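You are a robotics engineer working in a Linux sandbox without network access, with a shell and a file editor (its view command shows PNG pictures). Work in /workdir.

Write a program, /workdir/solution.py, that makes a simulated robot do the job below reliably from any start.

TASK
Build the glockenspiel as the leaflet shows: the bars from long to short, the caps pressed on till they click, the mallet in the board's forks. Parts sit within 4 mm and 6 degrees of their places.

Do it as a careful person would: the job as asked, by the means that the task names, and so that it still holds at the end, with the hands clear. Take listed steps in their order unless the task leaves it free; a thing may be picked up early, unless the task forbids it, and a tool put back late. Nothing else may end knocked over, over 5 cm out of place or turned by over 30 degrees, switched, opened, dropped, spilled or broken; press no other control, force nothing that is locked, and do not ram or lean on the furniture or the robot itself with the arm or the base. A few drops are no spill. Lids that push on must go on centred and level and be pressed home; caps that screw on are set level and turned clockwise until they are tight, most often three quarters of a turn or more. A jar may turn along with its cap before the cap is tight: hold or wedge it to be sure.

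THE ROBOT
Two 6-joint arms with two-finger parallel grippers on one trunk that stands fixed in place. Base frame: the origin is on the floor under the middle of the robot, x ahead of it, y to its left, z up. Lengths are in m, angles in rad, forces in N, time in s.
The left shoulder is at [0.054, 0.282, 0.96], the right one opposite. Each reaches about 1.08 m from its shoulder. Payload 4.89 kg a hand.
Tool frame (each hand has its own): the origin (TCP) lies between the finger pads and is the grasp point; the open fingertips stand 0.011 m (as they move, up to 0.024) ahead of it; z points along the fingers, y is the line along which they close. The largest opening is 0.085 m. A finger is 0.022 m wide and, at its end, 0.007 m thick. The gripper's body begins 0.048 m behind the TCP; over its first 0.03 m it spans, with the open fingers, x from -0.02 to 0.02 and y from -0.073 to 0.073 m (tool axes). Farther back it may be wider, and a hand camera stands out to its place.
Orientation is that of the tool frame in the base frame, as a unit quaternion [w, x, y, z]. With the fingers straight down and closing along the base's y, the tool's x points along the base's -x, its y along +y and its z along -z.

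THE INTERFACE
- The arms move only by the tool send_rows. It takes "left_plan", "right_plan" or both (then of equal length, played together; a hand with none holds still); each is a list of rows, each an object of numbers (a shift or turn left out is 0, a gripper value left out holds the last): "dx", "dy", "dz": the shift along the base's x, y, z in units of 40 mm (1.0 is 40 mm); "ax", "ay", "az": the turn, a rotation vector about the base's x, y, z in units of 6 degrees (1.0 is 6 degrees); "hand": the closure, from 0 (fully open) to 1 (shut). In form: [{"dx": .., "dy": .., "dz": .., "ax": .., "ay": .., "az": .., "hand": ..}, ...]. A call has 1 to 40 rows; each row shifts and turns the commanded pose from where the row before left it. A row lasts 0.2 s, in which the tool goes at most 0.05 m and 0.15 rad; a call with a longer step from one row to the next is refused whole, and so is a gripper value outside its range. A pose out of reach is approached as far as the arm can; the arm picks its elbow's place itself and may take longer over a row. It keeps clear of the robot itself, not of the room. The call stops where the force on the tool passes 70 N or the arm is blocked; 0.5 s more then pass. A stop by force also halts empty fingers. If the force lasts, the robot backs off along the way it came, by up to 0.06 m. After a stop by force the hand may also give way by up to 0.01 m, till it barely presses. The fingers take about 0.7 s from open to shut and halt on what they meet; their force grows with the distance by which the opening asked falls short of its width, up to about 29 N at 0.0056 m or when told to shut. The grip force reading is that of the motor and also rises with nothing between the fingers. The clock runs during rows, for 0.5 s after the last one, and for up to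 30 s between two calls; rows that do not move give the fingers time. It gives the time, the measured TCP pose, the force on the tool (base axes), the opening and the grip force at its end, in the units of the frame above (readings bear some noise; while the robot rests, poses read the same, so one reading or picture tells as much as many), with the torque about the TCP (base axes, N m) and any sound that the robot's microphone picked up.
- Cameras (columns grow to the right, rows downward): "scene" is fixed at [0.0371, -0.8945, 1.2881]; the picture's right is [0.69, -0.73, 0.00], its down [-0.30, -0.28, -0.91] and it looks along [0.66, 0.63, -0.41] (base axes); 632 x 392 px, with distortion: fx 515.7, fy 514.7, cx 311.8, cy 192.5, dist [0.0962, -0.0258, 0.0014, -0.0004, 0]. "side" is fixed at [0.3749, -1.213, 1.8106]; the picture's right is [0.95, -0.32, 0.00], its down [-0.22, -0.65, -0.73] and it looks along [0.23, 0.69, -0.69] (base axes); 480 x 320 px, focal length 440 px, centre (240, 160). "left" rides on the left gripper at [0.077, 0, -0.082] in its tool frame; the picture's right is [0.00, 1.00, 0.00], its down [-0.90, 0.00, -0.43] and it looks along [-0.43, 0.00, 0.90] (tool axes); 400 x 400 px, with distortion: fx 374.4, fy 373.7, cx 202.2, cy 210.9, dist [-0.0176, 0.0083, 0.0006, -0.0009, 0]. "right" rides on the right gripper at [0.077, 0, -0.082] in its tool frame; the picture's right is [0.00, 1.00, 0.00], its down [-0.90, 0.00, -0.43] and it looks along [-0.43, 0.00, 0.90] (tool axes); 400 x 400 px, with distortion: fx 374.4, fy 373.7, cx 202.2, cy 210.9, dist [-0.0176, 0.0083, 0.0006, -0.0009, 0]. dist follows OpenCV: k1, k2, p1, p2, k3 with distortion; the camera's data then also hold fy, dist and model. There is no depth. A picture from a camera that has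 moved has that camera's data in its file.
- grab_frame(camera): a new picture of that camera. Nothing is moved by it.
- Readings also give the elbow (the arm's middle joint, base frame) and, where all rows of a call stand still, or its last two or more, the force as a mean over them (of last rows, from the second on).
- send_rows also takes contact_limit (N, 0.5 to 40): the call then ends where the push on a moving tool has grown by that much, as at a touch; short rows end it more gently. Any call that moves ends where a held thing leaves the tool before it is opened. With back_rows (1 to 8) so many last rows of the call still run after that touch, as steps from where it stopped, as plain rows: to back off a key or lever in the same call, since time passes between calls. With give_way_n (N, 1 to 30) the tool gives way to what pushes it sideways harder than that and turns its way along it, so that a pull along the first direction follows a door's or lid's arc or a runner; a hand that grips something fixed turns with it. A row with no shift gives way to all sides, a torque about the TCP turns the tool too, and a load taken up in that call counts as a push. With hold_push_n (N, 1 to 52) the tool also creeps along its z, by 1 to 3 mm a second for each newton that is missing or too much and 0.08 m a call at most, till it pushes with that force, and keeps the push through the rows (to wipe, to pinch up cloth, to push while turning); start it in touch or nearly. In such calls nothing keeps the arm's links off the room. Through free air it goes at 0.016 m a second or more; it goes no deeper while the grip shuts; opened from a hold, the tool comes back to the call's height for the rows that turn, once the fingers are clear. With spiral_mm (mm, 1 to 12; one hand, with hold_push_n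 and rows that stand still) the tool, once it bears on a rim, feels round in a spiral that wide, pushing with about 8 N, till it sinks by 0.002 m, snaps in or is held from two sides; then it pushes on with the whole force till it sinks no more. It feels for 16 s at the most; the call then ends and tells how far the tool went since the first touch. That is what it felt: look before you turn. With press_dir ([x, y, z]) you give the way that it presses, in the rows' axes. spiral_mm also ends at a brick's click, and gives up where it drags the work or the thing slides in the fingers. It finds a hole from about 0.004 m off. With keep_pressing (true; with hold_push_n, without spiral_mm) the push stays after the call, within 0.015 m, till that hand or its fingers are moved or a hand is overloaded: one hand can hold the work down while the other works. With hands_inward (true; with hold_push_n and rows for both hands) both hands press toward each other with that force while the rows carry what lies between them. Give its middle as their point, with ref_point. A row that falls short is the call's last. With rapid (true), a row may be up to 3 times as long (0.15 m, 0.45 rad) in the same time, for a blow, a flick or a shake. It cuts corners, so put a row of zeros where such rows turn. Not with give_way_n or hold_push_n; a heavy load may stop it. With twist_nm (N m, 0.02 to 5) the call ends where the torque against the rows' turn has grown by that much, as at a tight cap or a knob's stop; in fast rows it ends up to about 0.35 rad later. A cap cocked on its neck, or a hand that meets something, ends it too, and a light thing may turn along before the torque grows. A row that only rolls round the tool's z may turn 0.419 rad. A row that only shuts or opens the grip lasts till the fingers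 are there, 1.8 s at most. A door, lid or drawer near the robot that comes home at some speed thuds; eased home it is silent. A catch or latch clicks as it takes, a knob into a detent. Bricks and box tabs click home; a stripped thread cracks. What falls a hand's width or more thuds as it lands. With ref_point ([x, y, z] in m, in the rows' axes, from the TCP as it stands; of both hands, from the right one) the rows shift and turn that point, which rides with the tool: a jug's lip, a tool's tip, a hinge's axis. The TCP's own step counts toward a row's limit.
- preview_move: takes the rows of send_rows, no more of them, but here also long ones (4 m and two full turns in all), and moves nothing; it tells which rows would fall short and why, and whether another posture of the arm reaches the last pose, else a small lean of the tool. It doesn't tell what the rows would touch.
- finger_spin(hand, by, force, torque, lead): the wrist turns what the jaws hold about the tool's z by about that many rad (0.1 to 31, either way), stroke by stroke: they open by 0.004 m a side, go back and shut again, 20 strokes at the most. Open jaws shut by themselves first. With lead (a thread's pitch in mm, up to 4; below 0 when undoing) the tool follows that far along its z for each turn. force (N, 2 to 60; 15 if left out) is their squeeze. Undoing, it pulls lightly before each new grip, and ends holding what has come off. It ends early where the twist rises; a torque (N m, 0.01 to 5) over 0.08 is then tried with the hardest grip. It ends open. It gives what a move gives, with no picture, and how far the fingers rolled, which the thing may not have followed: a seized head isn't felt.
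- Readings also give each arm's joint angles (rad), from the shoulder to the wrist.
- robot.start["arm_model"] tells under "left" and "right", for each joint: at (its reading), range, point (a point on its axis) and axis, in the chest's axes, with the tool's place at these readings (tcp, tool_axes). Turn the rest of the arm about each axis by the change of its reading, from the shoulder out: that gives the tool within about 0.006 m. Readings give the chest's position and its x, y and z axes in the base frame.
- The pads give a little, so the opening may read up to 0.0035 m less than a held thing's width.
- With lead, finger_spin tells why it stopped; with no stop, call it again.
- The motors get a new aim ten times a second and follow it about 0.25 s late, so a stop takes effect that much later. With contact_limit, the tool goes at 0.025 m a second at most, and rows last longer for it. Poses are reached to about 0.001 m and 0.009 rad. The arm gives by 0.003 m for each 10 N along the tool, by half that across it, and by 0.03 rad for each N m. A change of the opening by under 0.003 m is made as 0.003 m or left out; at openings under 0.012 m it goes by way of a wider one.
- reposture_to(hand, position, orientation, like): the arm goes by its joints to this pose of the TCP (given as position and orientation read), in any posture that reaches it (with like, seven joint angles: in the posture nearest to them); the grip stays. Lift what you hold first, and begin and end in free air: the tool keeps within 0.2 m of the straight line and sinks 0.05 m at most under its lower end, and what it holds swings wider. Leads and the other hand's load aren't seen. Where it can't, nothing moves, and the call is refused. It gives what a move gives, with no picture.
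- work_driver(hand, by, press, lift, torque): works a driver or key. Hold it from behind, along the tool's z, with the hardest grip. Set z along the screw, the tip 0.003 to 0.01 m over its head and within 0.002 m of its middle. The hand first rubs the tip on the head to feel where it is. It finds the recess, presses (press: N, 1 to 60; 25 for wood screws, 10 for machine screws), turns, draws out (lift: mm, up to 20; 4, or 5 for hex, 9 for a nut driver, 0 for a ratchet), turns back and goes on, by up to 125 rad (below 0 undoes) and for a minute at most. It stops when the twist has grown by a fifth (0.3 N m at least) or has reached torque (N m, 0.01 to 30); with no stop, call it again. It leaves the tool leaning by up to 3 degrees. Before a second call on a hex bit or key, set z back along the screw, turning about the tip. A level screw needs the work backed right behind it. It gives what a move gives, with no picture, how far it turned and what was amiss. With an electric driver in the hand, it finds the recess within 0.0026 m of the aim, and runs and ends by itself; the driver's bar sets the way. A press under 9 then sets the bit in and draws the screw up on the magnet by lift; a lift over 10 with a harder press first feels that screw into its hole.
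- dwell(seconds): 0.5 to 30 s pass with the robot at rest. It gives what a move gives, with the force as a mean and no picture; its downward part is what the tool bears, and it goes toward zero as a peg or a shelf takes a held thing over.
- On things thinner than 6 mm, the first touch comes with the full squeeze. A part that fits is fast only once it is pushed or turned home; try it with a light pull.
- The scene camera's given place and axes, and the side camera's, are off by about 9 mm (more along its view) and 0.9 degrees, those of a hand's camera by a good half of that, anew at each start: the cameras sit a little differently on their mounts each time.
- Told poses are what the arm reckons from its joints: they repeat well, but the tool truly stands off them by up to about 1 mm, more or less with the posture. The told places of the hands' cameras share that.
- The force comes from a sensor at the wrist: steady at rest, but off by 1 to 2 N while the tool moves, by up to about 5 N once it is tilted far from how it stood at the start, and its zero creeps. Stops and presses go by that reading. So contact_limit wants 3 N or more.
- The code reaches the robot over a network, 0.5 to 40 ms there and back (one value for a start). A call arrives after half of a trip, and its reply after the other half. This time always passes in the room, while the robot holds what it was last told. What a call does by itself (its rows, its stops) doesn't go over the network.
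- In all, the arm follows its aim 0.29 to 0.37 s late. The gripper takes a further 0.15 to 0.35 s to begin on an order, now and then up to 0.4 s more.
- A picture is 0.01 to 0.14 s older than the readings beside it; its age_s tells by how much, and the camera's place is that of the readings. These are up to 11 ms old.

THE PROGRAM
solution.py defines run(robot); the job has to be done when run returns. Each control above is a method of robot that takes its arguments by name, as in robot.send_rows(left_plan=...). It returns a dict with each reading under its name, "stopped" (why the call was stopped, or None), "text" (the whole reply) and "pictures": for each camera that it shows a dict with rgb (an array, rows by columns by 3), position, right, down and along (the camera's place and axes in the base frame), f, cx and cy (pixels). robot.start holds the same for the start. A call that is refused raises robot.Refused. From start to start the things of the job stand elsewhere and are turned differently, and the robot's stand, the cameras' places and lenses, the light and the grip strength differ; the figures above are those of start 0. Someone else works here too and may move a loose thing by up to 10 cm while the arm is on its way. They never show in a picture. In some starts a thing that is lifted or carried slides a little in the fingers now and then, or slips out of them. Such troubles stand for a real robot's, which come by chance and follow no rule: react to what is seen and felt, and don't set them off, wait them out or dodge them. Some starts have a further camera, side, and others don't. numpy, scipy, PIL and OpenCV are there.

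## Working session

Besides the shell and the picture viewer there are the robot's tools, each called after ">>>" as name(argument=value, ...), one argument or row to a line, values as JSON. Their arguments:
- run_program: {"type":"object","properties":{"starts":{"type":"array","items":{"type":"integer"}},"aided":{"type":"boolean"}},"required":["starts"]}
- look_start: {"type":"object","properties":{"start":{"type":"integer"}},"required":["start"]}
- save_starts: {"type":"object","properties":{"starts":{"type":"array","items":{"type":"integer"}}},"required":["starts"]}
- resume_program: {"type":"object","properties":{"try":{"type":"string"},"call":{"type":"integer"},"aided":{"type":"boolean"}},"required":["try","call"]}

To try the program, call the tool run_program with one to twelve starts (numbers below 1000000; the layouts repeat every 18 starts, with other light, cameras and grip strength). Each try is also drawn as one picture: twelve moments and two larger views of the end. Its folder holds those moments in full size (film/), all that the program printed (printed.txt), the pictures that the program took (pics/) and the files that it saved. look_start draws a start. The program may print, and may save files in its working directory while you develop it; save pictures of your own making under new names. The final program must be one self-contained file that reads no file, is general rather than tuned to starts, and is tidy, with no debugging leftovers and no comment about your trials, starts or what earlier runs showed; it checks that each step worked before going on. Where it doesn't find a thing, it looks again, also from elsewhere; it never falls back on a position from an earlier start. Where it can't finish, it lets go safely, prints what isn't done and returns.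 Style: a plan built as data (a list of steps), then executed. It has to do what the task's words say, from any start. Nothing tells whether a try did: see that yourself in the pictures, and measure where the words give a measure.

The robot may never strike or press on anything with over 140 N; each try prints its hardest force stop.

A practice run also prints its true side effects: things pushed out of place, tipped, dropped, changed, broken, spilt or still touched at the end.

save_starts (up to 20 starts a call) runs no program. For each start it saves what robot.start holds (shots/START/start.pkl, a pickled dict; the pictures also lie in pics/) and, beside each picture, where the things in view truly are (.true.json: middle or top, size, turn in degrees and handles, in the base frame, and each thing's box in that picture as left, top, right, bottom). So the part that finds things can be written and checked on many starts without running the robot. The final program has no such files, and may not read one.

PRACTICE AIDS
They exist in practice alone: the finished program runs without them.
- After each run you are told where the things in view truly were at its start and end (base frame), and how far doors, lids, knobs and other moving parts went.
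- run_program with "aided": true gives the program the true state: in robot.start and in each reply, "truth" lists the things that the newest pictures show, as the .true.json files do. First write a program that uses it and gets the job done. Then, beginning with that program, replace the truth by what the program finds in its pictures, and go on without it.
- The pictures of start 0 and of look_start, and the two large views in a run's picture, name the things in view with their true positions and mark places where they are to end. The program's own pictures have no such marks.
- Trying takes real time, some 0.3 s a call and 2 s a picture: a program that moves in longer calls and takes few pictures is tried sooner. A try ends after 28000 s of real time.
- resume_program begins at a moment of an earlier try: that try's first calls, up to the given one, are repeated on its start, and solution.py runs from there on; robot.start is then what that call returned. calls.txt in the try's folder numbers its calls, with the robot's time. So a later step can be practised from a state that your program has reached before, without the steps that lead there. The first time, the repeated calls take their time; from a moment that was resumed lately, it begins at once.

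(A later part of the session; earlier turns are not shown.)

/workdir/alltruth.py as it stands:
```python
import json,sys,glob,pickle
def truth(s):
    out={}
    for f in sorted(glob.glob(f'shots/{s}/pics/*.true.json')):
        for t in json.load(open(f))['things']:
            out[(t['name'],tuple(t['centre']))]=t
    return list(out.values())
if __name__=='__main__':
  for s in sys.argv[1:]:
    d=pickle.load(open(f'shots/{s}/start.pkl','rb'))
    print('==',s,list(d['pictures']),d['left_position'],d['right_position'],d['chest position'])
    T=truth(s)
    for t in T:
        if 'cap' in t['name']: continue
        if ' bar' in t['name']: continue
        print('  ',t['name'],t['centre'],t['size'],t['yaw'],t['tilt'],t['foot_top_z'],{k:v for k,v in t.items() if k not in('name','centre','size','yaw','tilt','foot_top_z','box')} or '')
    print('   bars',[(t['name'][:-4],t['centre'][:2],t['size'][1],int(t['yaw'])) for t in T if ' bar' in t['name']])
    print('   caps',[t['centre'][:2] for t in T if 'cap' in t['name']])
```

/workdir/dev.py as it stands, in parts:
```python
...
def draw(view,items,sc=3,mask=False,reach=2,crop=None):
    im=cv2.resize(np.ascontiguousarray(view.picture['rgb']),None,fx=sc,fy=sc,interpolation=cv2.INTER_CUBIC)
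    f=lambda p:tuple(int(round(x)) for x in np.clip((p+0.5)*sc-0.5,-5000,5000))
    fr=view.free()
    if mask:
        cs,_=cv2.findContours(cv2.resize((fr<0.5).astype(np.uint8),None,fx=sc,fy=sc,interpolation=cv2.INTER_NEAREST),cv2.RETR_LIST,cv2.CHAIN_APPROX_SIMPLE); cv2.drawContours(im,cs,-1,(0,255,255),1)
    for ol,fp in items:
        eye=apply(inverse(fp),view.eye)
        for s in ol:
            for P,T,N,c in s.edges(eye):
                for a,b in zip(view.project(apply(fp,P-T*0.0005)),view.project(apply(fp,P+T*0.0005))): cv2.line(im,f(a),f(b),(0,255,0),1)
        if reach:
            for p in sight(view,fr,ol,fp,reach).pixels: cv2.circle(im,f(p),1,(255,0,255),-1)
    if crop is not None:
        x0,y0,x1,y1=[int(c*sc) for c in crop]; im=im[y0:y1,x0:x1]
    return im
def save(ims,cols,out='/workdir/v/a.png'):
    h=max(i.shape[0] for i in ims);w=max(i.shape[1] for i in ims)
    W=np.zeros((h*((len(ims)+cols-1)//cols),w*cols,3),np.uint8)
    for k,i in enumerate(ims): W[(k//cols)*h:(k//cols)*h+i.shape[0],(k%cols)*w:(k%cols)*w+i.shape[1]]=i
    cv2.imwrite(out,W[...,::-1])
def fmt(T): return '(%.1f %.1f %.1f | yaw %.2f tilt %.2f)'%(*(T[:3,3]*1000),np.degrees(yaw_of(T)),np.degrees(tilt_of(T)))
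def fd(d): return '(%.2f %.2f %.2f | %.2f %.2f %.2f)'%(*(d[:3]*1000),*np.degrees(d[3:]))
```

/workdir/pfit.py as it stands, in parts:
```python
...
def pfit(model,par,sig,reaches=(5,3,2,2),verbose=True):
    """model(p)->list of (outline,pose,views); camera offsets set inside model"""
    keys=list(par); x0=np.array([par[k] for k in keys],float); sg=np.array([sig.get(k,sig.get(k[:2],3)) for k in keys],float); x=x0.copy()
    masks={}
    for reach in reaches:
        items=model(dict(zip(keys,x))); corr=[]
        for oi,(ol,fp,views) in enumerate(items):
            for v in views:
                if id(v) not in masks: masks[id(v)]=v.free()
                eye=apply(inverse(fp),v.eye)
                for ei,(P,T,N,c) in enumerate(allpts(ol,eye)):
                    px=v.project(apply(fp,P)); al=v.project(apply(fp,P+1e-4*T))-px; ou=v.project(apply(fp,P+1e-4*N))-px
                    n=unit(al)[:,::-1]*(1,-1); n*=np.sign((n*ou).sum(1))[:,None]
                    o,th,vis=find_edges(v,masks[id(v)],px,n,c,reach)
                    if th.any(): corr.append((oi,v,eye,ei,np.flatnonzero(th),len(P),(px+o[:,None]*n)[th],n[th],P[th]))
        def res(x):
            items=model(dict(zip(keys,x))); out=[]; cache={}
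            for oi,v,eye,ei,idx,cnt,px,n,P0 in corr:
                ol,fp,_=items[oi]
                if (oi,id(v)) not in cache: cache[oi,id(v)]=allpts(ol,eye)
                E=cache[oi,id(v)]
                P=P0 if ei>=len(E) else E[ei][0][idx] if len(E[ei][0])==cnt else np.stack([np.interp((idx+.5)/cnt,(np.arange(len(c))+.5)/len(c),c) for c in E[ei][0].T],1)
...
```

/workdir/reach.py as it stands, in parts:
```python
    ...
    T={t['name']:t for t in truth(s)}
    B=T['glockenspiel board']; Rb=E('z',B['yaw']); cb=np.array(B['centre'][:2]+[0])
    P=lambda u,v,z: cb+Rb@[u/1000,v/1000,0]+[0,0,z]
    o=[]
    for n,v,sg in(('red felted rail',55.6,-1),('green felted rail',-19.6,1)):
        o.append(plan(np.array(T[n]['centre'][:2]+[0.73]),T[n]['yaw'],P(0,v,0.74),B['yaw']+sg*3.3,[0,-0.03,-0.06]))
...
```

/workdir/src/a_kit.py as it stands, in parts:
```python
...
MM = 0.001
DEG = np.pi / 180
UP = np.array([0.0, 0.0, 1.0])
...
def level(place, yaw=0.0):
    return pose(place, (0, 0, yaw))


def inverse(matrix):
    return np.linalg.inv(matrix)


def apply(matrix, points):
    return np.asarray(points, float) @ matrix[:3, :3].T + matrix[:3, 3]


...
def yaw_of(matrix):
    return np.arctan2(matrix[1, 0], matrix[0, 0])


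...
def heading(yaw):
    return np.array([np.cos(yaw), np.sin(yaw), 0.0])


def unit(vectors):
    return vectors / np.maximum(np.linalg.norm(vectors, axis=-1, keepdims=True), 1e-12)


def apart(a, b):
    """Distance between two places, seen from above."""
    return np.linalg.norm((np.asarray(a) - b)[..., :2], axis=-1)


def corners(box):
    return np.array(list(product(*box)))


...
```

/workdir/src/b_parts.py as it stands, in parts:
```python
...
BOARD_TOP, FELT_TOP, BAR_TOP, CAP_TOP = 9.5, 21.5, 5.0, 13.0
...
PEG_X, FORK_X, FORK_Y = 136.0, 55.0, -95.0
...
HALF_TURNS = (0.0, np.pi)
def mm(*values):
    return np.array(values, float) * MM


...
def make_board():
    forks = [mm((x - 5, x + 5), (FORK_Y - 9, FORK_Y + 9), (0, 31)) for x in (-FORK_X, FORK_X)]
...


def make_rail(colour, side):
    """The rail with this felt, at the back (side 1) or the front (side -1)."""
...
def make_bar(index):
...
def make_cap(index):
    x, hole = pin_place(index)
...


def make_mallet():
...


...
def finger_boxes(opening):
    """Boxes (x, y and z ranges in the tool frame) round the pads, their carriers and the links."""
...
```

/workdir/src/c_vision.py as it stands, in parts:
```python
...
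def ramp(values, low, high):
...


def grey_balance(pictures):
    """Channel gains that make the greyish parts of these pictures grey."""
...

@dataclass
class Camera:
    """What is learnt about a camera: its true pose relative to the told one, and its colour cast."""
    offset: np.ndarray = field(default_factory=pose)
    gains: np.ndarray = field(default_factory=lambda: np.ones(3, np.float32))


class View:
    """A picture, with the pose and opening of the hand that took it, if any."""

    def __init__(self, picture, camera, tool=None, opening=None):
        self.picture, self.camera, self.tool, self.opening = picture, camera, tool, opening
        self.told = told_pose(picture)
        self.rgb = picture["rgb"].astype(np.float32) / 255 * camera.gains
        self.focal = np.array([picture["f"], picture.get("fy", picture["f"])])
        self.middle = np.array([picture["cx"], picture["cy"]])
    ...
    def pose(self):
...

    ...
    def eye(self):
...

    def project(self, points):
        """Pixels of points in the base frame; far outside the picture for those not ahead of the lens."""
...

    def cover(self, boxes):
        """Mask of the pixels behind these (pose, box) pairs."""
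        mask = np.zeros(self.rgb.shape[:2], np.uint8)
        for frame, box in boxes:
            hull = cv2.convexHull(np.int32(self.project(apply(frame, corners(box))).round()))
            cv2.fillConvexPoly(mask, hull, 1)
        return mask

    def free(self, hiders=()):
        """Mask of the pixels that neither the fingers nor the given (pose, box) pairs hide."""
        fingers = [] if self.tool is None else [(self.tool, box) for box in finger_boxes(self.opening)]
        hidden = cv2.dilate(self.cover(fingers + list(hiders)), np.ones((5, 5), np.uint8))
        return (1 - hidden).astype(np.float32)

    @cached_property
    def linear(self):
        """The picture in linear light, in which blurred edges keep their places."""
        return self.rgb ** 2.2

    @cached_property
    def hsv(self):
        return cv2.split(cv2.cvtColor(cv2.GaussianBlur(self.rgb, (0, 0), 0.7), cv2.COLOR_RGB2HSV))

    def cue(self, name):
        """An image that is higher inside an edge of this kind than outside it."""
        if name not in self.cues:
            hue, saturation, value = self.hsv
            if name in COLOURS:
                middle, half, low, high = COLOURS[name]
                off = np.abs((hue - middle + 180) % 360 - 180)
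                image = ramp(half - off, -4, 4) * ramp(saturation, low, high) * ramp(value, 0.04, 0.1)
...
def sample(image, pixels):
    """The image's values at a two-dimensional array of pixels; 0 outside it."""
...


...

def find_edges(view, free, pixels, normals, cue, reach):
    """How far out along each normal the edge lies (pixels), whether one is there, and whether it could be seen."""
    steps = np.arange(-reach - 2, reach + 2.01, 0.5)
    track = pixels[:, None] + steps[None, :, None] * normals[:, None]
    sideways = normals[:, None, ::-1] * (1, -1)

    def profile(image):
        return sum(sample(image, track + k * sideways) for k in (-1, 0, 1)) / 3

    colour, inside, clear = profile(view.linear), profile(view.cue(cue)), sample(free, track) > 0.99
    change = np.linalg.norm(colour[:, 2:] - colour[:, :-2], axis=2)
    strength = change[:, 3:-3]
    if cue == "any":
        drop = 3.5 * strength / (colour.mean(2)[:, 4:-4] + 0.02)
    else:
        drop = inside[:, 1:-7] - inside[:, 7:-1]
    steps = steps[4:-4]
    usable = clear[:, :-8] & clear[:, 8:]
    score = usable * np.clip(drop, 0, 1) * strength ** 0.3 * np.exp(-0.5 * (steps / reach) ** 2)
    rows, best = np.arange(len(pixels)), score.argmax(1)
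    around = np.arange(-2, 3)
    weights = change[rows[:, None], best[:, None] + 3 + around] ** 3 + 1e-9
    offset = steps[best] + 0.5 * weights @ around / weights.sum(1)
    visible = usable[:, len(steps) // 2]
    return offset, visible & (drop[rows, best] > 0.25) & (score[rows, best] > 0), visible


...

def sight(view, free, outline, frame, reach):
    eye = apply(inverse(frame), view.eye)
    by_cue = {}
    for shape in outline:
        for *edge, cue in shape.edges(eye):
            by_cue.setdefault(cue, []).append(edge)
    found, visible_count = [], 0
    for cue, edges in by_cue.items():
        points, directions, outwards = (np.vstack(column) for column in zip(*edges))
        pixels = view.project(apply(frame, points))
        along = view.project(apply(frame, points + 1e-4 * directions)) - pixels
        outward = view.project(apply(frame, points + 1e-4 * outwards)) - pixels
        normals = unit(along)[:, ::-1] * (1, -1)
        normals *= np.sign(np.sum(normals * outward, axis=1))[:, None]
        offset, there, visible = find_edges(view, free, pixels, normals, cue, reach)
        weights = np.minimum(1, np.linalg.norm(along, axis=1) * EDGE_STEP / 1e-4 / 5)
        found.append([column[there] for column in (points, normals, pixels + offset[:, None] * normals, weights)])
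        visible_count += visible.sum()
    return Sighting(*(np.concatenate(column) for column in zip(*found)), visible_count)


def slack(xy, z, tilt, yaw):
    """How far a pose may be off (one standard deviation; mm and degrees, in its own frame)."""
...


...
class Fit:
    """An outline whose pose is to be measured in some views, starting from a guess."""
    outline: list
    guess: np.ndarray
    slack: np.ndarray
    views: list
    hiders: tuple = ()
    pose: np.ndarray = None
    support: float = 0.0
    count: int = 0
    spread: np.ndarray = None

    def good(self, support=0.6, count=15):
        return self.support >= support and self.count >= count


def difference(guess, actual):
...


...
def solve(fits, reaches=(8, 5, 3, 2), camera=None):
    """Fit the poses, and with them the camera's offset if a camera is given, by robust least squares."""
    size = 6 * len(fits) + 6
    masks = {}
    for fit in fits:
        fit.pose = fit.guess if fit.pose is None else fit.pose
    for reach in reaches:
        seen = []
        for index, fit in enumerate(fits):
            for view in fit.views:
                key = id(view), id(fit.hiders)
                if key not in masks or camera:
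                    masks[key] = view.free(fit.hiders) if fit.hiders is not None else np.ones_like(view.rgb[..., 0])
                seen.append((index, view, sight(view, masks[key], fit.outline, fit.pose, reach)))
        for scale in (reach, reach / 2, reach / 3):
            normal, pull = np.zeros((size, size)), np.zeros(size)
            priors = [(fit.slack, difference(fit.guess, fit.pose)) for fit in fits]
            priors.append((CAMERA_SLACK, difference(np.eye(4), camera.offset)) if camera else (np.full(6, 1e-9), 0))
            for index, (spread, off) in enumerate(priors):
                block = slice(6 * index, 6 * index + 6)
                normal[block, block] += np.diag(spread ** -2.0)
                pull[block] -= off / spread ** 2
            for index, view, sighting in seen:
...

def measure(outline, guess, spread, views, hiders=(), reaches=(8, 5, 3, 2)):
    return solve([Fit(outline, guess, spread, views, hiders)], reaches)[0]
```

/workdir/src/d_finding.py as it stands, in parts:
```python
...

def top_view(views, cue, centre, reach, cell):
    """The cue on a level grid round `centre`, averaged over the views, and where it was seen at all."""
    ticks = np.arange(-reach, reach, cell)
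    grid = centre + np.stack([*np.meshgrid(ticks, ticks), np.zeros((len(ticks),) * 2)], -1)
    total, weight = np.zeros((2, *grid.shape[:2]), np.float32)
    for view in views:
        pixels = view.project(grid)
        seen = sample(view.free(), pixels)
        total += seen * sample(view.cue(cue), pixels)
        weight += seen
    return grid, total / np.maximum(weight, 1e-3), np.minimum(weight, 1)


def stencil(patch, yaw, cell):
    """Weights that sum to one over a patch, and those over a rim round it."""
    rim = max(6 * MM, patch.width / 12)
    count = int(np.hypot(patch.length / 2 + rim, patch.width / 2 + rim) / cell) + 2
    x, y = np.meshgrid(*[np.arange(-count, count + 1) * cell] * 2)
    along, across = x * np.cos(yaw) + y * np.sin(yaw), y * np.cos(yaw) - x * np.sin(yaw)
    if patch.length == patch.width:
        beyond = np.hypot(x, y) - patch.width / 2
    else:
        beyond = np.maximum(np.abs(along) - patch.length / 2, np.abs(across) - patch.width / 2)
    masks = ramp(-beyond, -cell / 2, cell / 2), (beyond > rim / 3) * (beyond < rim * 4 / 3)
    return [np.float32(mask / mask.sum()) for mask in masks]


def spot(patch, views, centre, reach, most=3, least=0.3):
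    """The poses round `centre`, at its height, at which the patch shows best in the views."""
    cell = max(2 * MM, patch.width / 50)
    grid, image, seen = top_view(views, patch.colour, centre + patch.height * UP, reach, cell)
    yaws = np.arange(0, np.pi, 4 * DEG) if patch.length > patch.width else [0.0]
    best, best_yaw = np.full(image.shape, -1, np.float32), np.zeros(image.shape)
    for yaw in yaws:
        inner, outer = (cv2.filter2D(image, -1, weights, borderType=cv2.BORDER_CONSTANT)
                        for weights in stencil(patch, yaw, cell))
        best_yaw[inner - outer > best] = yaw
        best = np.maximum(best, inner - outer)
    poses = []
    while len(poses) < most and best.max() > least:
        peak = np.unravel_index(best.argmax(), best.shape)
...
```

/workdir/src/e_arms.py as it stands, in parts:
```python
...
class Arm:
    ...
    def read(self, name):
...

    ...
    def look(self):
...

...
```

View /workdir/v/a.png

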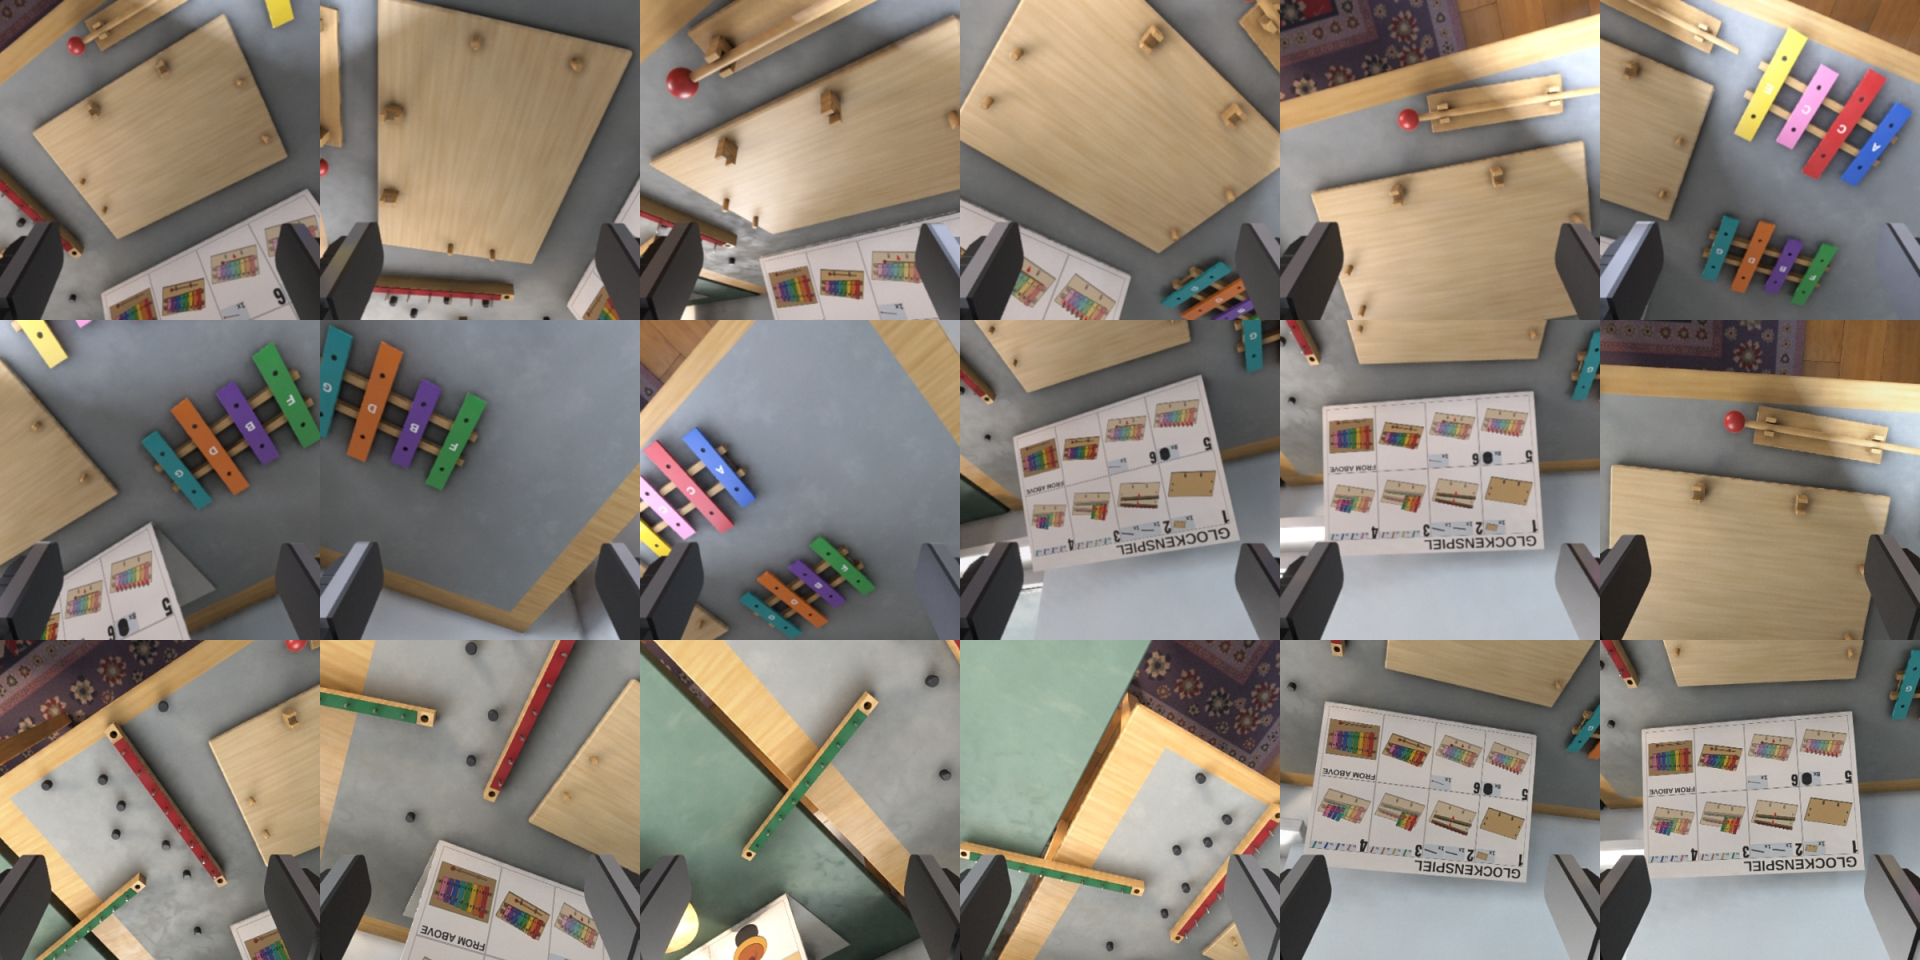

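```bash
cd /workdir && cat >> src/d_finding.py <<'EOF'


def showing(views, place):
    """The views that have this place in their picture, or nearly."""
    return [view for view in views if np.all(np.abs(view.project(place) - view.middle) < 1.4 * view.middle)]


def stick_yaw(ball, views):
    """The direction from which a stick runs into the ball at this place."""
    yaws, along = np.arange(0, 2 * np.pi, DEG), np.arange(14, 190, 2) * MM
    ahead, aside = (np.array([heading(yaw + turn) for yaw in yaws])[:, None] for turn in (0, np.pi / 2))
    score = np.zeros(len(yaws))
    for view in views:
        left, middle, right = (view.project(ball - along[:, None] * ahead + side * 6 * MM * aside) for side in (-1, 0, 1))
        change = [np.linalg.norm(sample(view.rgb, middle) - sample(view.rgb, flank), axis=2) for flank in (left, right)]
        score += np.mean(sample(view.cue("wood"), middle) * np.minimum(np.minimum(*change), 0.1), axis=1)
    return yaws[score.argmax()]


def forks_ahead(board, views):
    """The board's pose, turned half round if its forks are on the other side."""
    def roughness(frame):
        places = apply(frame, mm(*[[(x + dx, FORK_Y + dy, 20) for dx in range(-9, 10) for dy in range(-12, 13)]
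                                   for x in (-FORK_X, FORK_X)]))
        values = []
        for view in views:
            pixels = view.project(places)
            clear = sample(view.free(), pixels).min(1) > 0.5
            values += list(sample(view.cue("dark"), pixels).std(1)[clear])
        return np.median(values) if values else 0.0

    return max((board @ level((0, 0, 0), turn) for turn in HALF_TURNS), key=roughness)


def standing_points(first, second):
    """Places of the marks that two views have in common."""
    sift = cv2.SIFT_create(contrastThreshold=0.02)
    marks = [sift.detectAndCompute(cv2.resize(view.picture["rgb"], None, fx=2, fy=2, interpolation=cv2.INTER_CUBIC), None)
             for view in (first, second)]
    if min(len(points) for points, _ in marks) < 10:
        return np.zeros((0, 3))
    pairs = [(a.queryIdx, a.trainIdx) for a, b in cv2.BFMatcher().knnMatch(marks[0][1], marks[1][1], k=2)
             if a.distance < 0.75 * b.distance]
    rays = [view.rays(np.array([points[pair[k]].pt for pair in pairs]).reshape(-1, 2) / 2 - 0.25)
            for k, (view, (points, _)) in enumerate(zip((first, second), marks))]
    across, base = np.cross(*rays), second.eye - first.eye
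    depth = np.sum(np.cross(base, rays[1]) * across, axis=1) / np.sum(across ** 2, axis=1)
    sound = (np.abs(unit(across) @ base) < 3 * MM) & (depth > 0.2) & (depth < 1.0)
    return (first.eye + depth[:, None] * rays[0])[sound]


def leaflet_room(points, table):
    """A (pose, box) pair round the sheet on which most of these points lie, down to the table; None if there is none."""
    points = points[points[:, 2] > table + 30 * MM]
    if len(points) < 20:
        return None
    triples = points[np.random.default_rng(0).integers(len(points), size=(200, 3))]
    normals = unit(np.cross(triples[:, 1] - triples[:, 0], triples[:, 2] - triples[:, 0]))
    near = np.abs(np.einsum("tpk,tk->tp", points - triples[:, :1], normals)) < 5 * MM
    sheet = points[near[(near.sum(1) * normals.any(1)).argmax()]]
    normal = np.linalg.svd(sheet - sheet.mean(0), full_matrices=False)[2][2]
    normal *= -np.sign(normal @ (sheet.mean(0) * (1, 1, 0)))
    across = unit(np.cross(UP, normal))
    frame = pose(sheet.mean(0))
    frame[:3, :3] = np.c_[across, np.cross(normal, across), normal]
    low, high = (np.percentile(apply(inverse(frame), sheet), share, axis=0) for share in (0.5, 99.5))
    foot = (table - frame[2, 3]) / frame[2, 1]
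    return frame, np.array([(low[0] - 15 * MM, high[0] + 15 * MM), (foot - 50 * MM, high[1] + 20 * MM), (-0.1, 2 * MM)])
EOF
python3 - <<'EOF'
s=open('/workdir/src/c_vision.py').read()
s=s.replace('''    def cover(self, boxes):''','''    def rays(self, pixels):
        """Directions in the base frame along which these pixels look."""
        flat = (pixels - self.middle) / self.focal
        flat /= 1 + self.dist[0] * np.sum(flat ** 2, axis=1, keepdims=True)
        return unit(np.c_[flat, np.ones(len(flat))]) @ self.pose[:3, :3].T

    def cover(self, boxes):''')
open('/workdir/src/c_vision.py','w').write(s)
EOF
cat > t10.py <<'EOF'
from dev import *
from alltruth import truth
import time
run=sys.argv[1]; d=pickle.load(open(f'runs/{run}/survey.pkl','rb')); s=int(run.split('start')[1])
T={t['name']:t for t in truth(s%18)}
def err(n,p): 
    t=T[n]; return np.round((p[:2,3]-t['centre'][:2])*1000,1),round(p[2,3]*1000,1),round((np.degrees(yaw_of(p))-t['yaw']+45)%90-45,1)
ims=[]
for side in('left','right'):
    t0=time.time()
    cam=Camera(gains=grey_balance([p for p,_,_ in d[side]])); V=[View(p,cam,t,w) for p,t,w in d[side]]
    b=make_board(); c=np.r_[d['rough'][:2,3],0.72]
    g=spot(b.patch,V[:1],c,0.35)[0]
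    f=Fit(b.outline,g,slack(10,10,0.1,3),V[:5]); solve([f],(20,14,10,6,4,2),cam)
    print(side,fd(difference(np.eye(4),cam.offset)),err('glockenspiel board',f.pose),f.support,time.time()-t0)
    B=forks_ahead(f.pose,V[:5]); print(fmt(B)); tz=B[2,3]
    fits=[Fit(b.outline,B,slack(5,5,0.05,2),V[:9])]; names=['glockenspiel board']
    for part in [make_rail('red',1),make_rail('green',-1)]+[make_bar(i) for i in range(8)]:
        for g in spot(part.patch,V[:9],np.r_[B[:2,3],tz+part.rests[0]],0.75):
            f=measure(part.outline,g,slack(4,2,0.3,3),showing(V[:9],g[:3,3]))
            print('  ',part.name,err(part.name.replace('rail','felted rail'),f.pose),round(f.support,2),f.count)
            if f.good(): fits.append(f); names.append(part.name.replace('rail','felted rail')); break
    print(time.time()-t0)
    solve(fits,(4,3,2),cam)
    print(side,fd(difference(np.eye(4),cam.offset)),time.time()-t0)
    for n,f in zip(names,fits): print('  ',n,err(n,f.pose),round(f.support,2),f.count)
    m=make_mallet()
    for g in spot(m.patch,V[:9],np.r_[B[:2,3],tz+0.022],0.75):
        g=level(g[:3,3],stick_yaw(g[:3,3],showing(V[:9],g[:3,3])))@pose(mm(-91,0,0))
        f=measure(m.outline,g,slack(3,3,1,2),showing(V[:9],g[:3,3])); print('   mallet',err('mallet',f.pose),round(f.support,2),f.count)
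    cp=make_cap(0)
    for g in spot(cp.patch,V[:9],np.r_[B[:2,3],tz],0.75,16):
        f=measure(cp.outline,g,slack(3,1,0.01,0.01),showing(V[:9],g[:3,3]),reaches=(4,3,2)); print('   cap',np.round(f.pose[:3,3]*1000),round(f.support,2),f.count)
    P=standing_points(*V[9:11]); L=leaflet_room(P,tz); print(len(P),time.time()-t0)
    if L is not None:
        print(np.round(L[0],2)[:3],np.round(L[1],3))
        for v in (V[9],V[6]):
            im=v.picture['rgb'].copy(); bx=L[1].copy(); bx[2]=0; bx[1,0]+=0.05
            cv2.polylines(im,[cv2.convexHull(np.int32(v.project(apply(L[0],corners(bx)))))],True,(255,0,0))
            for q in v.project(P): cv2.circle(im,tuple(map(int,q)),1,(0,255,0))
            ims.append(im)
save(ims,4)
EOF
python3 t10.py 009_start18
```

```text
left (-3.79 2.11 -1.32 | -0.09 -0.13 -0.19) (array([-0.1, -0.3]), np.float64(719.3), np.float64(-0.3)) 0.9730656219392753 0.7272777557373047
(826.9 -90.3 719.3 | yaw -93.26 tilt 0.02)
   red rail (array([-0. ,  0.1]), np.float64(720.1), np.float64(0.2)) 0.97 443
   green rail (array([342.5, 152.4]), np.float64(719.7), np.float64(44.8)) 0.58 200
   green rail (array([395.5, 118.5]), np.float64(718.9), np.float64(43.0)) 0.54 186
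   green rail (array([291.7, 188.9]), np.float64(720.4), np.float64(40.5)) 0.38 169
   red bar (array([ 0.3, -0.5]), np.float64(730.9), np.float64(-0.4)) 1.0 270
   orange bar (array([ 0.8, -0.5]), np.float64(731.0), np.float64(-0.0)) 0.99 629
   yellow bar (array([ 0. , -0.6]), np.float64(730.9), np.float64(-0.3)) 1.0 308
   green bar (array([ 0.7, -0.4]), np.float64(731.7), np.float64(0.0)) 1.0 513
   teal bar (array([ 1.1, -0.6]), np.float64(730.8), np.float64(-0.0)) 1.0 543
   blue bar (array([ 0.2, -0.2]), np.float64(731.2), np.float64(-0.4)) 1.0 236
   purple bar (array([ 0.8, -0.4]), np.float64(731.3), np.float64(0.1)) 0.99 551
   pink bar (array([ 0.2, -0.1]), np.float64(731.1), np.float64(-0.4)) 1.0 190
37.59369969367981
left (-3.69 2.04 -1.26 | -0.10 -0.14 -0.16) 38.18616986274719
   glockenspiel board (array([-0.1, -0.2]), np.float64(719.2), np.float64(-0.3)) 0.98 2440
   red felted rail (array([-0.1,  0.2]), np.float64(720.1), np.float64(0.1)) 0.97 448
   red bar (array([ 0.3, -0.4]), np.float64(730.9), np.float64(-0.5)) 1.0 270
   orange bar (array([ 0.8, -0.5]), np.float64(731.0), np.float64(-0.1)) 0.99 630
   yellow bar (array([ 0.1, -0.5]), np.float64(730.8), np.float64(-0.3)) 1.0 309
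   green bar (array([ 0.7, -0.4]), np.float64(731.7), np.float64(-0.0)) 1.0 513
   teal bar (array([ 1. , -0.6]), np.float64(730.8), np.float64(-0.1)) 1.0 542
   blue bar (array([ 0.3, -0.1]), np.float64(731.2), np.float64(-0.5)) 1.0 236
   purple bar (array([ 0.8, -0.4]), np.float64(731.3), np.float64(0.1)) 0.99 552
   pink bar (array([0.3, 0. ]), np.float64(731.1), np.float64(-0.4)) 1.0 190
   mallet (array([-0.3, -1.2]), np.float64(740.0), np.float64(0.1)) 0.95 601
   mallet (array([ 143.8, -292.2]), np.float64(744.1), np.float64(24.1)) 0.54 247
   mallet (array([-62.6, -86.6]), np.float64(739.5), np.float64(-44.3)) 0.31 124
   cap [ 879. -372.  719.] 0.63 19
   cap [ 758. -413.  720.] 0.53 16
   cap [ 996. -411.  719.] 1.0 73
   cap [674. 160. 719.] 0.63 19
   cap [ 724. -382.  720.] 0.87 26
   cap [ 757. -422.  719.] 0.93 26
   cap [ 722. -389.  719.] 0.83 25
   cap [594. -64. 719.] 0.57 17
   cap [737. 150. 719.] 0.41 30
   cap [745. 208. 719.] 0.4 24
   cap [1126.  622.  719.] 0.57 17
   cap [682. 221. 719.] 0.5 30
   cap [754. 268. 719.] 0.4 24
   cap [1247. -326.  719.] 0.5 15
   cap [713. 154. 719.] 0.43 26
   cap [690. 274. 719.] 0.53 32
411 41.5213782787323
[[-0.    0.5  -0.87  1.11]
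 [-1.   -0.    0.   -0.12]
 [ 0.    0.87  0.5   0.88]] [[-0.188  0.238]
 [-0.236  0.138]
 [-0.1    0.002]]
right (2.80 3.76 0.10 | -0.15 -0.42 0.11) (array([-0.4,  1.4]), np.float64(719.9), np.float64(-0.2)) 0.9935162094763093 0.6545939445495605
(826.6 -88.6 719.9 | yaw 86.80 tilt 0.02)
   red rail (array([0. , 1.2]), np.float64(720.3), np.float64(0.4)) 0.97 946
   green rail (array([-0.1,  0.8]), np.float64(719.4), np.float64(-0.2)) 0.95 1016
   red bar (array([   6.1, -575. ]), np.float64(727.9), np.float64(7.6)) 0.3 91
   red bar (array([ 103. , -574.3]), np.float64(731.0), np.float64(10.5)) 0.35 149
   red bar (array([  60.8, -572.8]), np.float64(718.8), np.float64(10.4)) 0.45 167
   orange bar (array([-0.9,  0.1]), np.float64(733.0), np.float64(0.2)) 0.83 80
   yellow bar (array([ -82.9, -122.6]), np.float64(732.8), np.float64(9.0)) 0.19 57
   yellow bar (array([-83.8, -76.6]), np.float64(732.7), np.float64(9.1)) 0.34 59
   green bar (array([ -79.4, -944.9]), np.float64(734.9), np.float64(13.9)) 0.67 183
   teal bar (array([-0.3,  1. ]), np.float64(732.7), np.float64(0.2)) 0.87 226
   pink bar (array([-154.6, -537.2]), np.float64(732.0), np.float64(9.7)) 0.34 59
   pink bar (array([-138.2, -730.1]), np.float64(731.9), np.float64(7.4)) 0.41 68
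   pink bar (array([-155.4, -509.8]), np.float64(732.1), np.float64(10.6)) 0.29 42
35.72809171676636
right (3.06 3.90 0.19 | -0.13 -0.46 0.13) 36.23341083526611
   glockenspiel board (array([-0.4,  1.4]), np.float64(719.9), np.float64(-0.2)) 0.99 2398
   red felted rail (array([0. , 1.2]), np.float64(720.0), np.float64(0.4)) 0.97 947
   green felted rail (array([-0.2,  0.8]), np.float64(719.2), np.float64(-0.3)) 0.95 1012
   orange bar (array([-0.9, -0.2]), np.float64(732.9), np.float64(0.1)) 0.84 81
   green bar (array([ -79.4, -945.1]), np.float64(734.7), np.float64(13.8)) 0.66 182
   teal bar (array([-0.3,  0.7]), np.float64(732.7), np.float64(0.2)) 0.87 226
   mallet (array([-0.9,  0.8]), np.float64(741.5), np.float64(0.4)) 0.97 559
   mallet (array([  82. , -322.2]), np.float64(740.1), np.float64(5.4)) 0.46 233
   mallet (array([ 166. , -239.1]), np.float64(740.2), np.float64(43.7)) 0.25 278
   cap [ 677. -385.  720.] 1.0 60
   cap [ 643. -456.  720.] 1.0 60
   cap [ 758. -419.  720.] 1.0 88
   cap [ 638. -264.  720.] 1.0 30
   cap [ 722. -386.  720.] 1.0 60
   cap [ 878. -365.  720.] 1.0 150
   cap [ 813. -365.  720.] 1.0 90
   cap [ 997. -410.  720.] 0.97 137
   cap [ 583. -595.  720.] 0.7 21
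   cap [1050. -835.  720.] 0.3 9
   cap [ 499. -390.  720.] 0.38 11
   cap [750. 227. 720.] 0.59 13
   cap [752. 172. 720.] 0.44 8
   cap [1195. -812.  720.] 0.25 5
   cap [778. 283. 720.] 0.71 12
   cap [933. 192. 720.] 0.43 13
480 39.42138314247131
[[ 0.01  0.5  -0.87  1.11]
 [-1.    0.   -0.   -0.14]
 [ 0.    0.87  0.5   0.88]] [[-0.206  0.219]
 [-0.231  0.143]
 [-0.1    0.002]]
```

View /workdir/v/a.png

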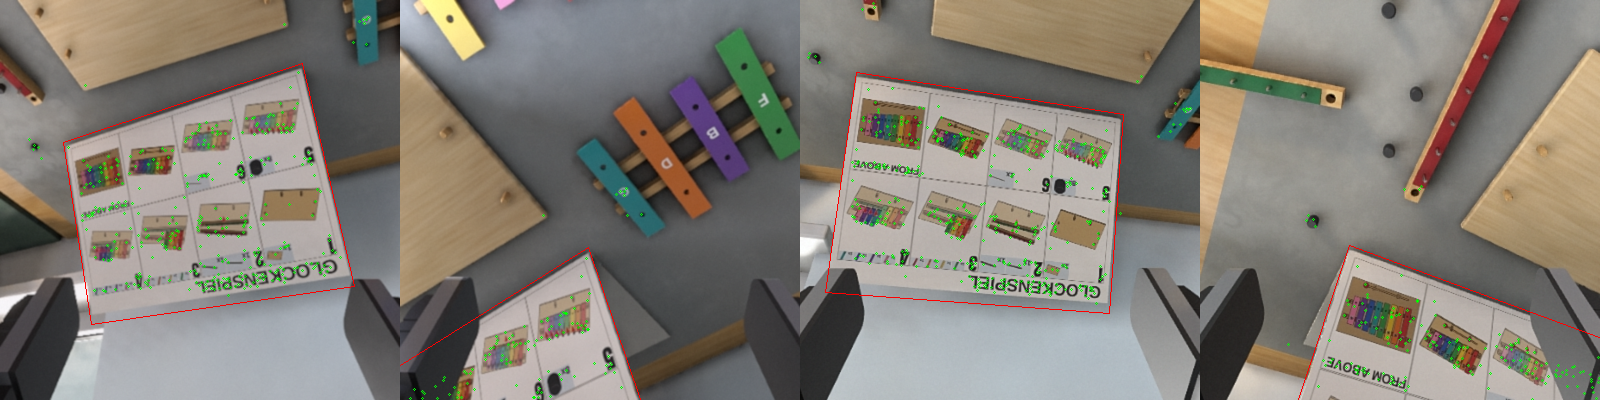

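```bash
cd /workdir && python3 - <<'EOF'
s=open('src/a_kit.py').read()
a=s.index('@dataclass\nclass Wire')
s=s[:a]+'''@dataclass
class Piece:
    """An outline set at a pose within a larger whole, less the edges that the given boxes hide."""
    outline: list
    frame: np.ndarray
    hiders: list

    def edges(self, eye):
        own = [edge for shape in self.outline for edge in shape.edges(apply(inverse(self.frame), eye))]
        for cue in dict.fromkeys(edge[3] for edge in own):
            points, directions, outwards = map(np.vstack, zip(*(edge[:3] for edge in own if edge[3] == cue)))
            points, turn = apply(self.frame, points), self.frame[:3, :3].T
            clear = ~hidden(points, eye, self.hiders)
            yield points[clear], directions[clear] @ turn, outwards[clear] @ turn, cue
'''
s=s.replace('''def corners(box):
    return np.array(list(product(*box)))
''','''# ---------------------------------------------------------------- boxes
# A box is its three ranges in its own frame. The room that a thing takes is a list of (pose, box) pairs.

def corners(box):
    return np.array(list(product(*box)))


def carried(frame, room):
    return [(frame @ place, box) for place, box in room]


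def solids(room):
    """Middles, axes (as rows) and half sizes of the boxes."""
    frames, boxes = map(np.array, zip(*room))
    axes = frames[:, :3, :3].transpose(0, 2, 1)
    return frames[:, :3, 3] + np.einsum("bi,bik->bk", boxes.mean(2), axes), axes, np.ptp(boxes, axis=2) / 2


def gaps(first, second):
    """For each pair of boxes, how far apart they are at least; below zero where they overlap."""
    (middle_a, axes_a, half_a), (middle_b, axes_b, half_b) = solids(first), solids(second)
    axes_a, axes_b = np.broadcast_arrays(axes_a[:, None], axes_b[None])
    crossed = np.cross(axes_a[:, :, :, None], axes_b[:, :, None]).reshape(len(first), len(second), 9, 3)
    axes = unit(np.concatenate([axes_a, axes_b, crossed + 1e-9], axis=2))
    spans = (np.abs(axes @ axes_a.swapaxes(2, 3)) @ half_a[:, None, :, None]
             + np.abs(axes @ axes_b.swapaxes(2, 3)) @ half_b[None, :, :, None])
    return np.max(np.abs(axes @ (middle_b[None] - middle_a[:, None])[..., None]) - spans, axis=(2, 3))


def hidden(points, eye, room):
    """Which of the points the boxes hide from the eye."""
    if not room:
        return np.zeros(len(points), bool)
    middles, axes, halves = solids(room)
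    start = np.einsum("bik,bk->bi", axes, eye - middles)[:, None]
    ray = (points - eye) @ axes.swapaxes(1, 2) + 1e-12
    near, far = (-start - np.sign(ray) * halves[:, None]) / ray, (-start + np.sign(ray) * halves[:, None]) / ray
    return np.any(np.maximum(near.max(2), 0) < np.minimum(far.min(2), 0.995), axis=0)
''')
open('src/a_kit.py','w').write(s)

s=open('src/c_vision.py').read()
a=s.index('    def cover(self, boxes):'); b=s.index('    @cached_property\n    def linear')
s=s[:a]+'''    @cached_property
    def free(self):
        """Mask of the pixels that the fingers don't hide."""
        mask = np.zeros(self.rgb.shape[:2], np.uint8)
        for box in [] if self.tool is None else finger_boxes(self.opening):
            cv2.fillConvexPoly(mask, cv2.convexHull(np.int32(self.project(apply(self.tool, corners(box))).round())), 1)
        return np.float32(1 - cv2.dilate(mask, np.ones((5, 5), np.uint8)))

'''+s[b:]
s=s.replace("def find_edges(view, free, pixels","def find_edges(view, pixels").replace("sample(free, track)","sample(view.free, track)")
s=s.replace("def sight(view, free, outline","def sight(view, outline").replace("find_edges(view, free, pixels","find_edges(view, pixels")
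s=s.replace("    hiders: tuple = ()\n","").replace("    masks = {}\n","")
a=s.index('        seen = []\n'); b=s.index('        for scale in (reach')
s=s[:a]+'''        seen = [(index, view, sight(view, fit.outline, fit.pose, reach))
                for index, fit in enumerate(fits) for view in fit.views]
'''+s[b:]
s=s.replace("def measure(outline, guess, spread, views, hiders=(), reaches","def measure(outline, guess, spread, views, reaches").replace("Fit(outline, guess, spread, views, hiders)","Fit(outline, guess, spread, views)")
s=s.replace("    found, visible_count = [], 0\n","    found, visible_count = [(np.zeros((0, 3)), np.zeros((0, 2)), np.zeros((0, 2)), np.zeros(0))], 0\n")
s=s.replace('''        for *edge, cue in shape.edges(eye):
            by_cue.setdefault(cue, []).append(edge)
''','''        for *edge, cue in shape.edges(eye):
            if len(edge[0]):
                by_cue.setdefault(cue, []).append(edge)
''')
s=s.replace("def good(self, support=0.6, count=15):","def good(self, support=0.72, count=15):")
open('src/c_vision.py','w').write(s)

s=open('src/d_finding.py').read()
a=s.index('def top_view'); b=s.index('def stick_yaw')
s=s[:a]+'''def top_view(views, cue, centre, reach, cell):
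    """A level grid round `centre`, and the cue on it as the views show it; near views count most."""
    ticks = np.arange(-reach, reach, cell)
    grid = centre + np.stack([*np.meshgrid(ticks, ticks), np.zeros((len(ticks),) * 2)], -1)
    total, weight = np.zeros((2, *grid.shape[:2]), np.float32)
    for view in views:
        pixels = view.project(grid)
        share = sample(view.free, pixels) / np.sum((grid - view.eye) ** 2, axis=-1) ** 3
        total += share * sample(view.cue(cue), pixels)
        weight += share
    return grid, total / np.maximum(weight, 1e-3)


def stencil(patch, yaw, cell):
    """Weights that take the mean over a rim round a patch from the mean over the patch."""
    rim = max(6 * MM, patch.width / 12)
    count = int(np.hypot(patch.length / 2 + rim, patch.width / 2 + rim) / cell) + 2
    x, y = np.meshgrid(*[np.arange(-count, count + 1) * cell] * 2)
    along, across = x * np.cos(yaw) + y * np.sin(yaw), y * np.cos(yaw) - x * np.sin(yaw)
    if patch.length == patch.width:
        beyond = np.hypot(x, y) - patch.width / 2
    else:
        beyond = np.maximum(np.abs(along) - patch.length / 2, np.abs(across) - patch.width / 2)
    inner, outer = ramp(-beyond, -cell / 2, cell / 2), (beyond > rim / 3) * (beyond < rim * 4 / 3)
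    return np.float32(inner / inner.sum() - outer / outer.sum())


def spot(patch, views, centre, reach, most=3, least=0.25):
    """The poses round `centre`, at its height, at which the patch shows best in the views."""
    cell = np.clip(reach / 230, 1.5 * MM, 3 * MM) if patch.width < 0.1 else 4 * MM
    grid, image = top_view(views, patch.colour, centre + patch.height * UP, reach, cell)
    best, best_yaw = np.full(image.shape, -1, np.float32), np.zeros(image.shape)
    for yaw in np.arange(0, np.pi, 4 * DEG) if patch.length > patch.width else [0.0]:
        score = cv2.filter2D(image, -1, stencil(patch, yaw, cell), borderType=cv2.BORDER_CONSTANT)
        best_yaw[score > best] = yaw
        best = np.maximum(best, score)
    poses = []
    while len(poses) < most and best.max() > least:
        peak = np.unravel_index(best.argmax(), best.shape)
        poses.append(level(grid[peak] - patch.height * UP, best_yaw[peak]))
        best[apart(grid, grid[peak]) < max(patch.width, patch.length / 4)] = -1
    return poses


def showing(views, place, most=3):
    """The nearest of the views that have this place in their picture, or nearly."""
    views = [view for view in views if np.all(np.abs(view.project(place) - view.middle) < 1.1 * view.middle)]
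    return sorted(views, key=lambda view: np.linalg.norm(view.eye - place))[:most]


'''+s[b:]
s=s.replace("(x + dx, FORK_Y + dy, 20) for dx in range(-9, 10) for dy in range(-12, 13)","(x + dx, FORK_Y + dy, BOARD_TOP) for dx, dy in product(range(-11, 12), repeat=2)").replace("view.free()","view.free")
open('src/d_finding.py','w').write(s)
s=open('dev.py').read()
s=s.replace("fr=view.free()","fr=view.free").replace("sight(view,fr,ol","sight(view,ol")
open('dev.py','w').write(s)
s=open('pfit.py').read()
s=s.replace("                if id(v) not in masks: masks[id(v)]=v.free()\n","").replace("find_edges(v,masks[id(v)],px","find_edges(v,px")
open('pfit.py','w').write(s)
EOF
cat > t11.py <<'EOF'
from dev import *
S=pickle.load(open('model_shots.pkl','rb'))
save([cv2.resize(S[i]['rgb'],None,fx=1.6,fy=1.6,interpolation=cv2.INTER_CUBIC) for i in(2,3,7)],3)
EOF
python3 t11.py
```

```text
(no output)
```

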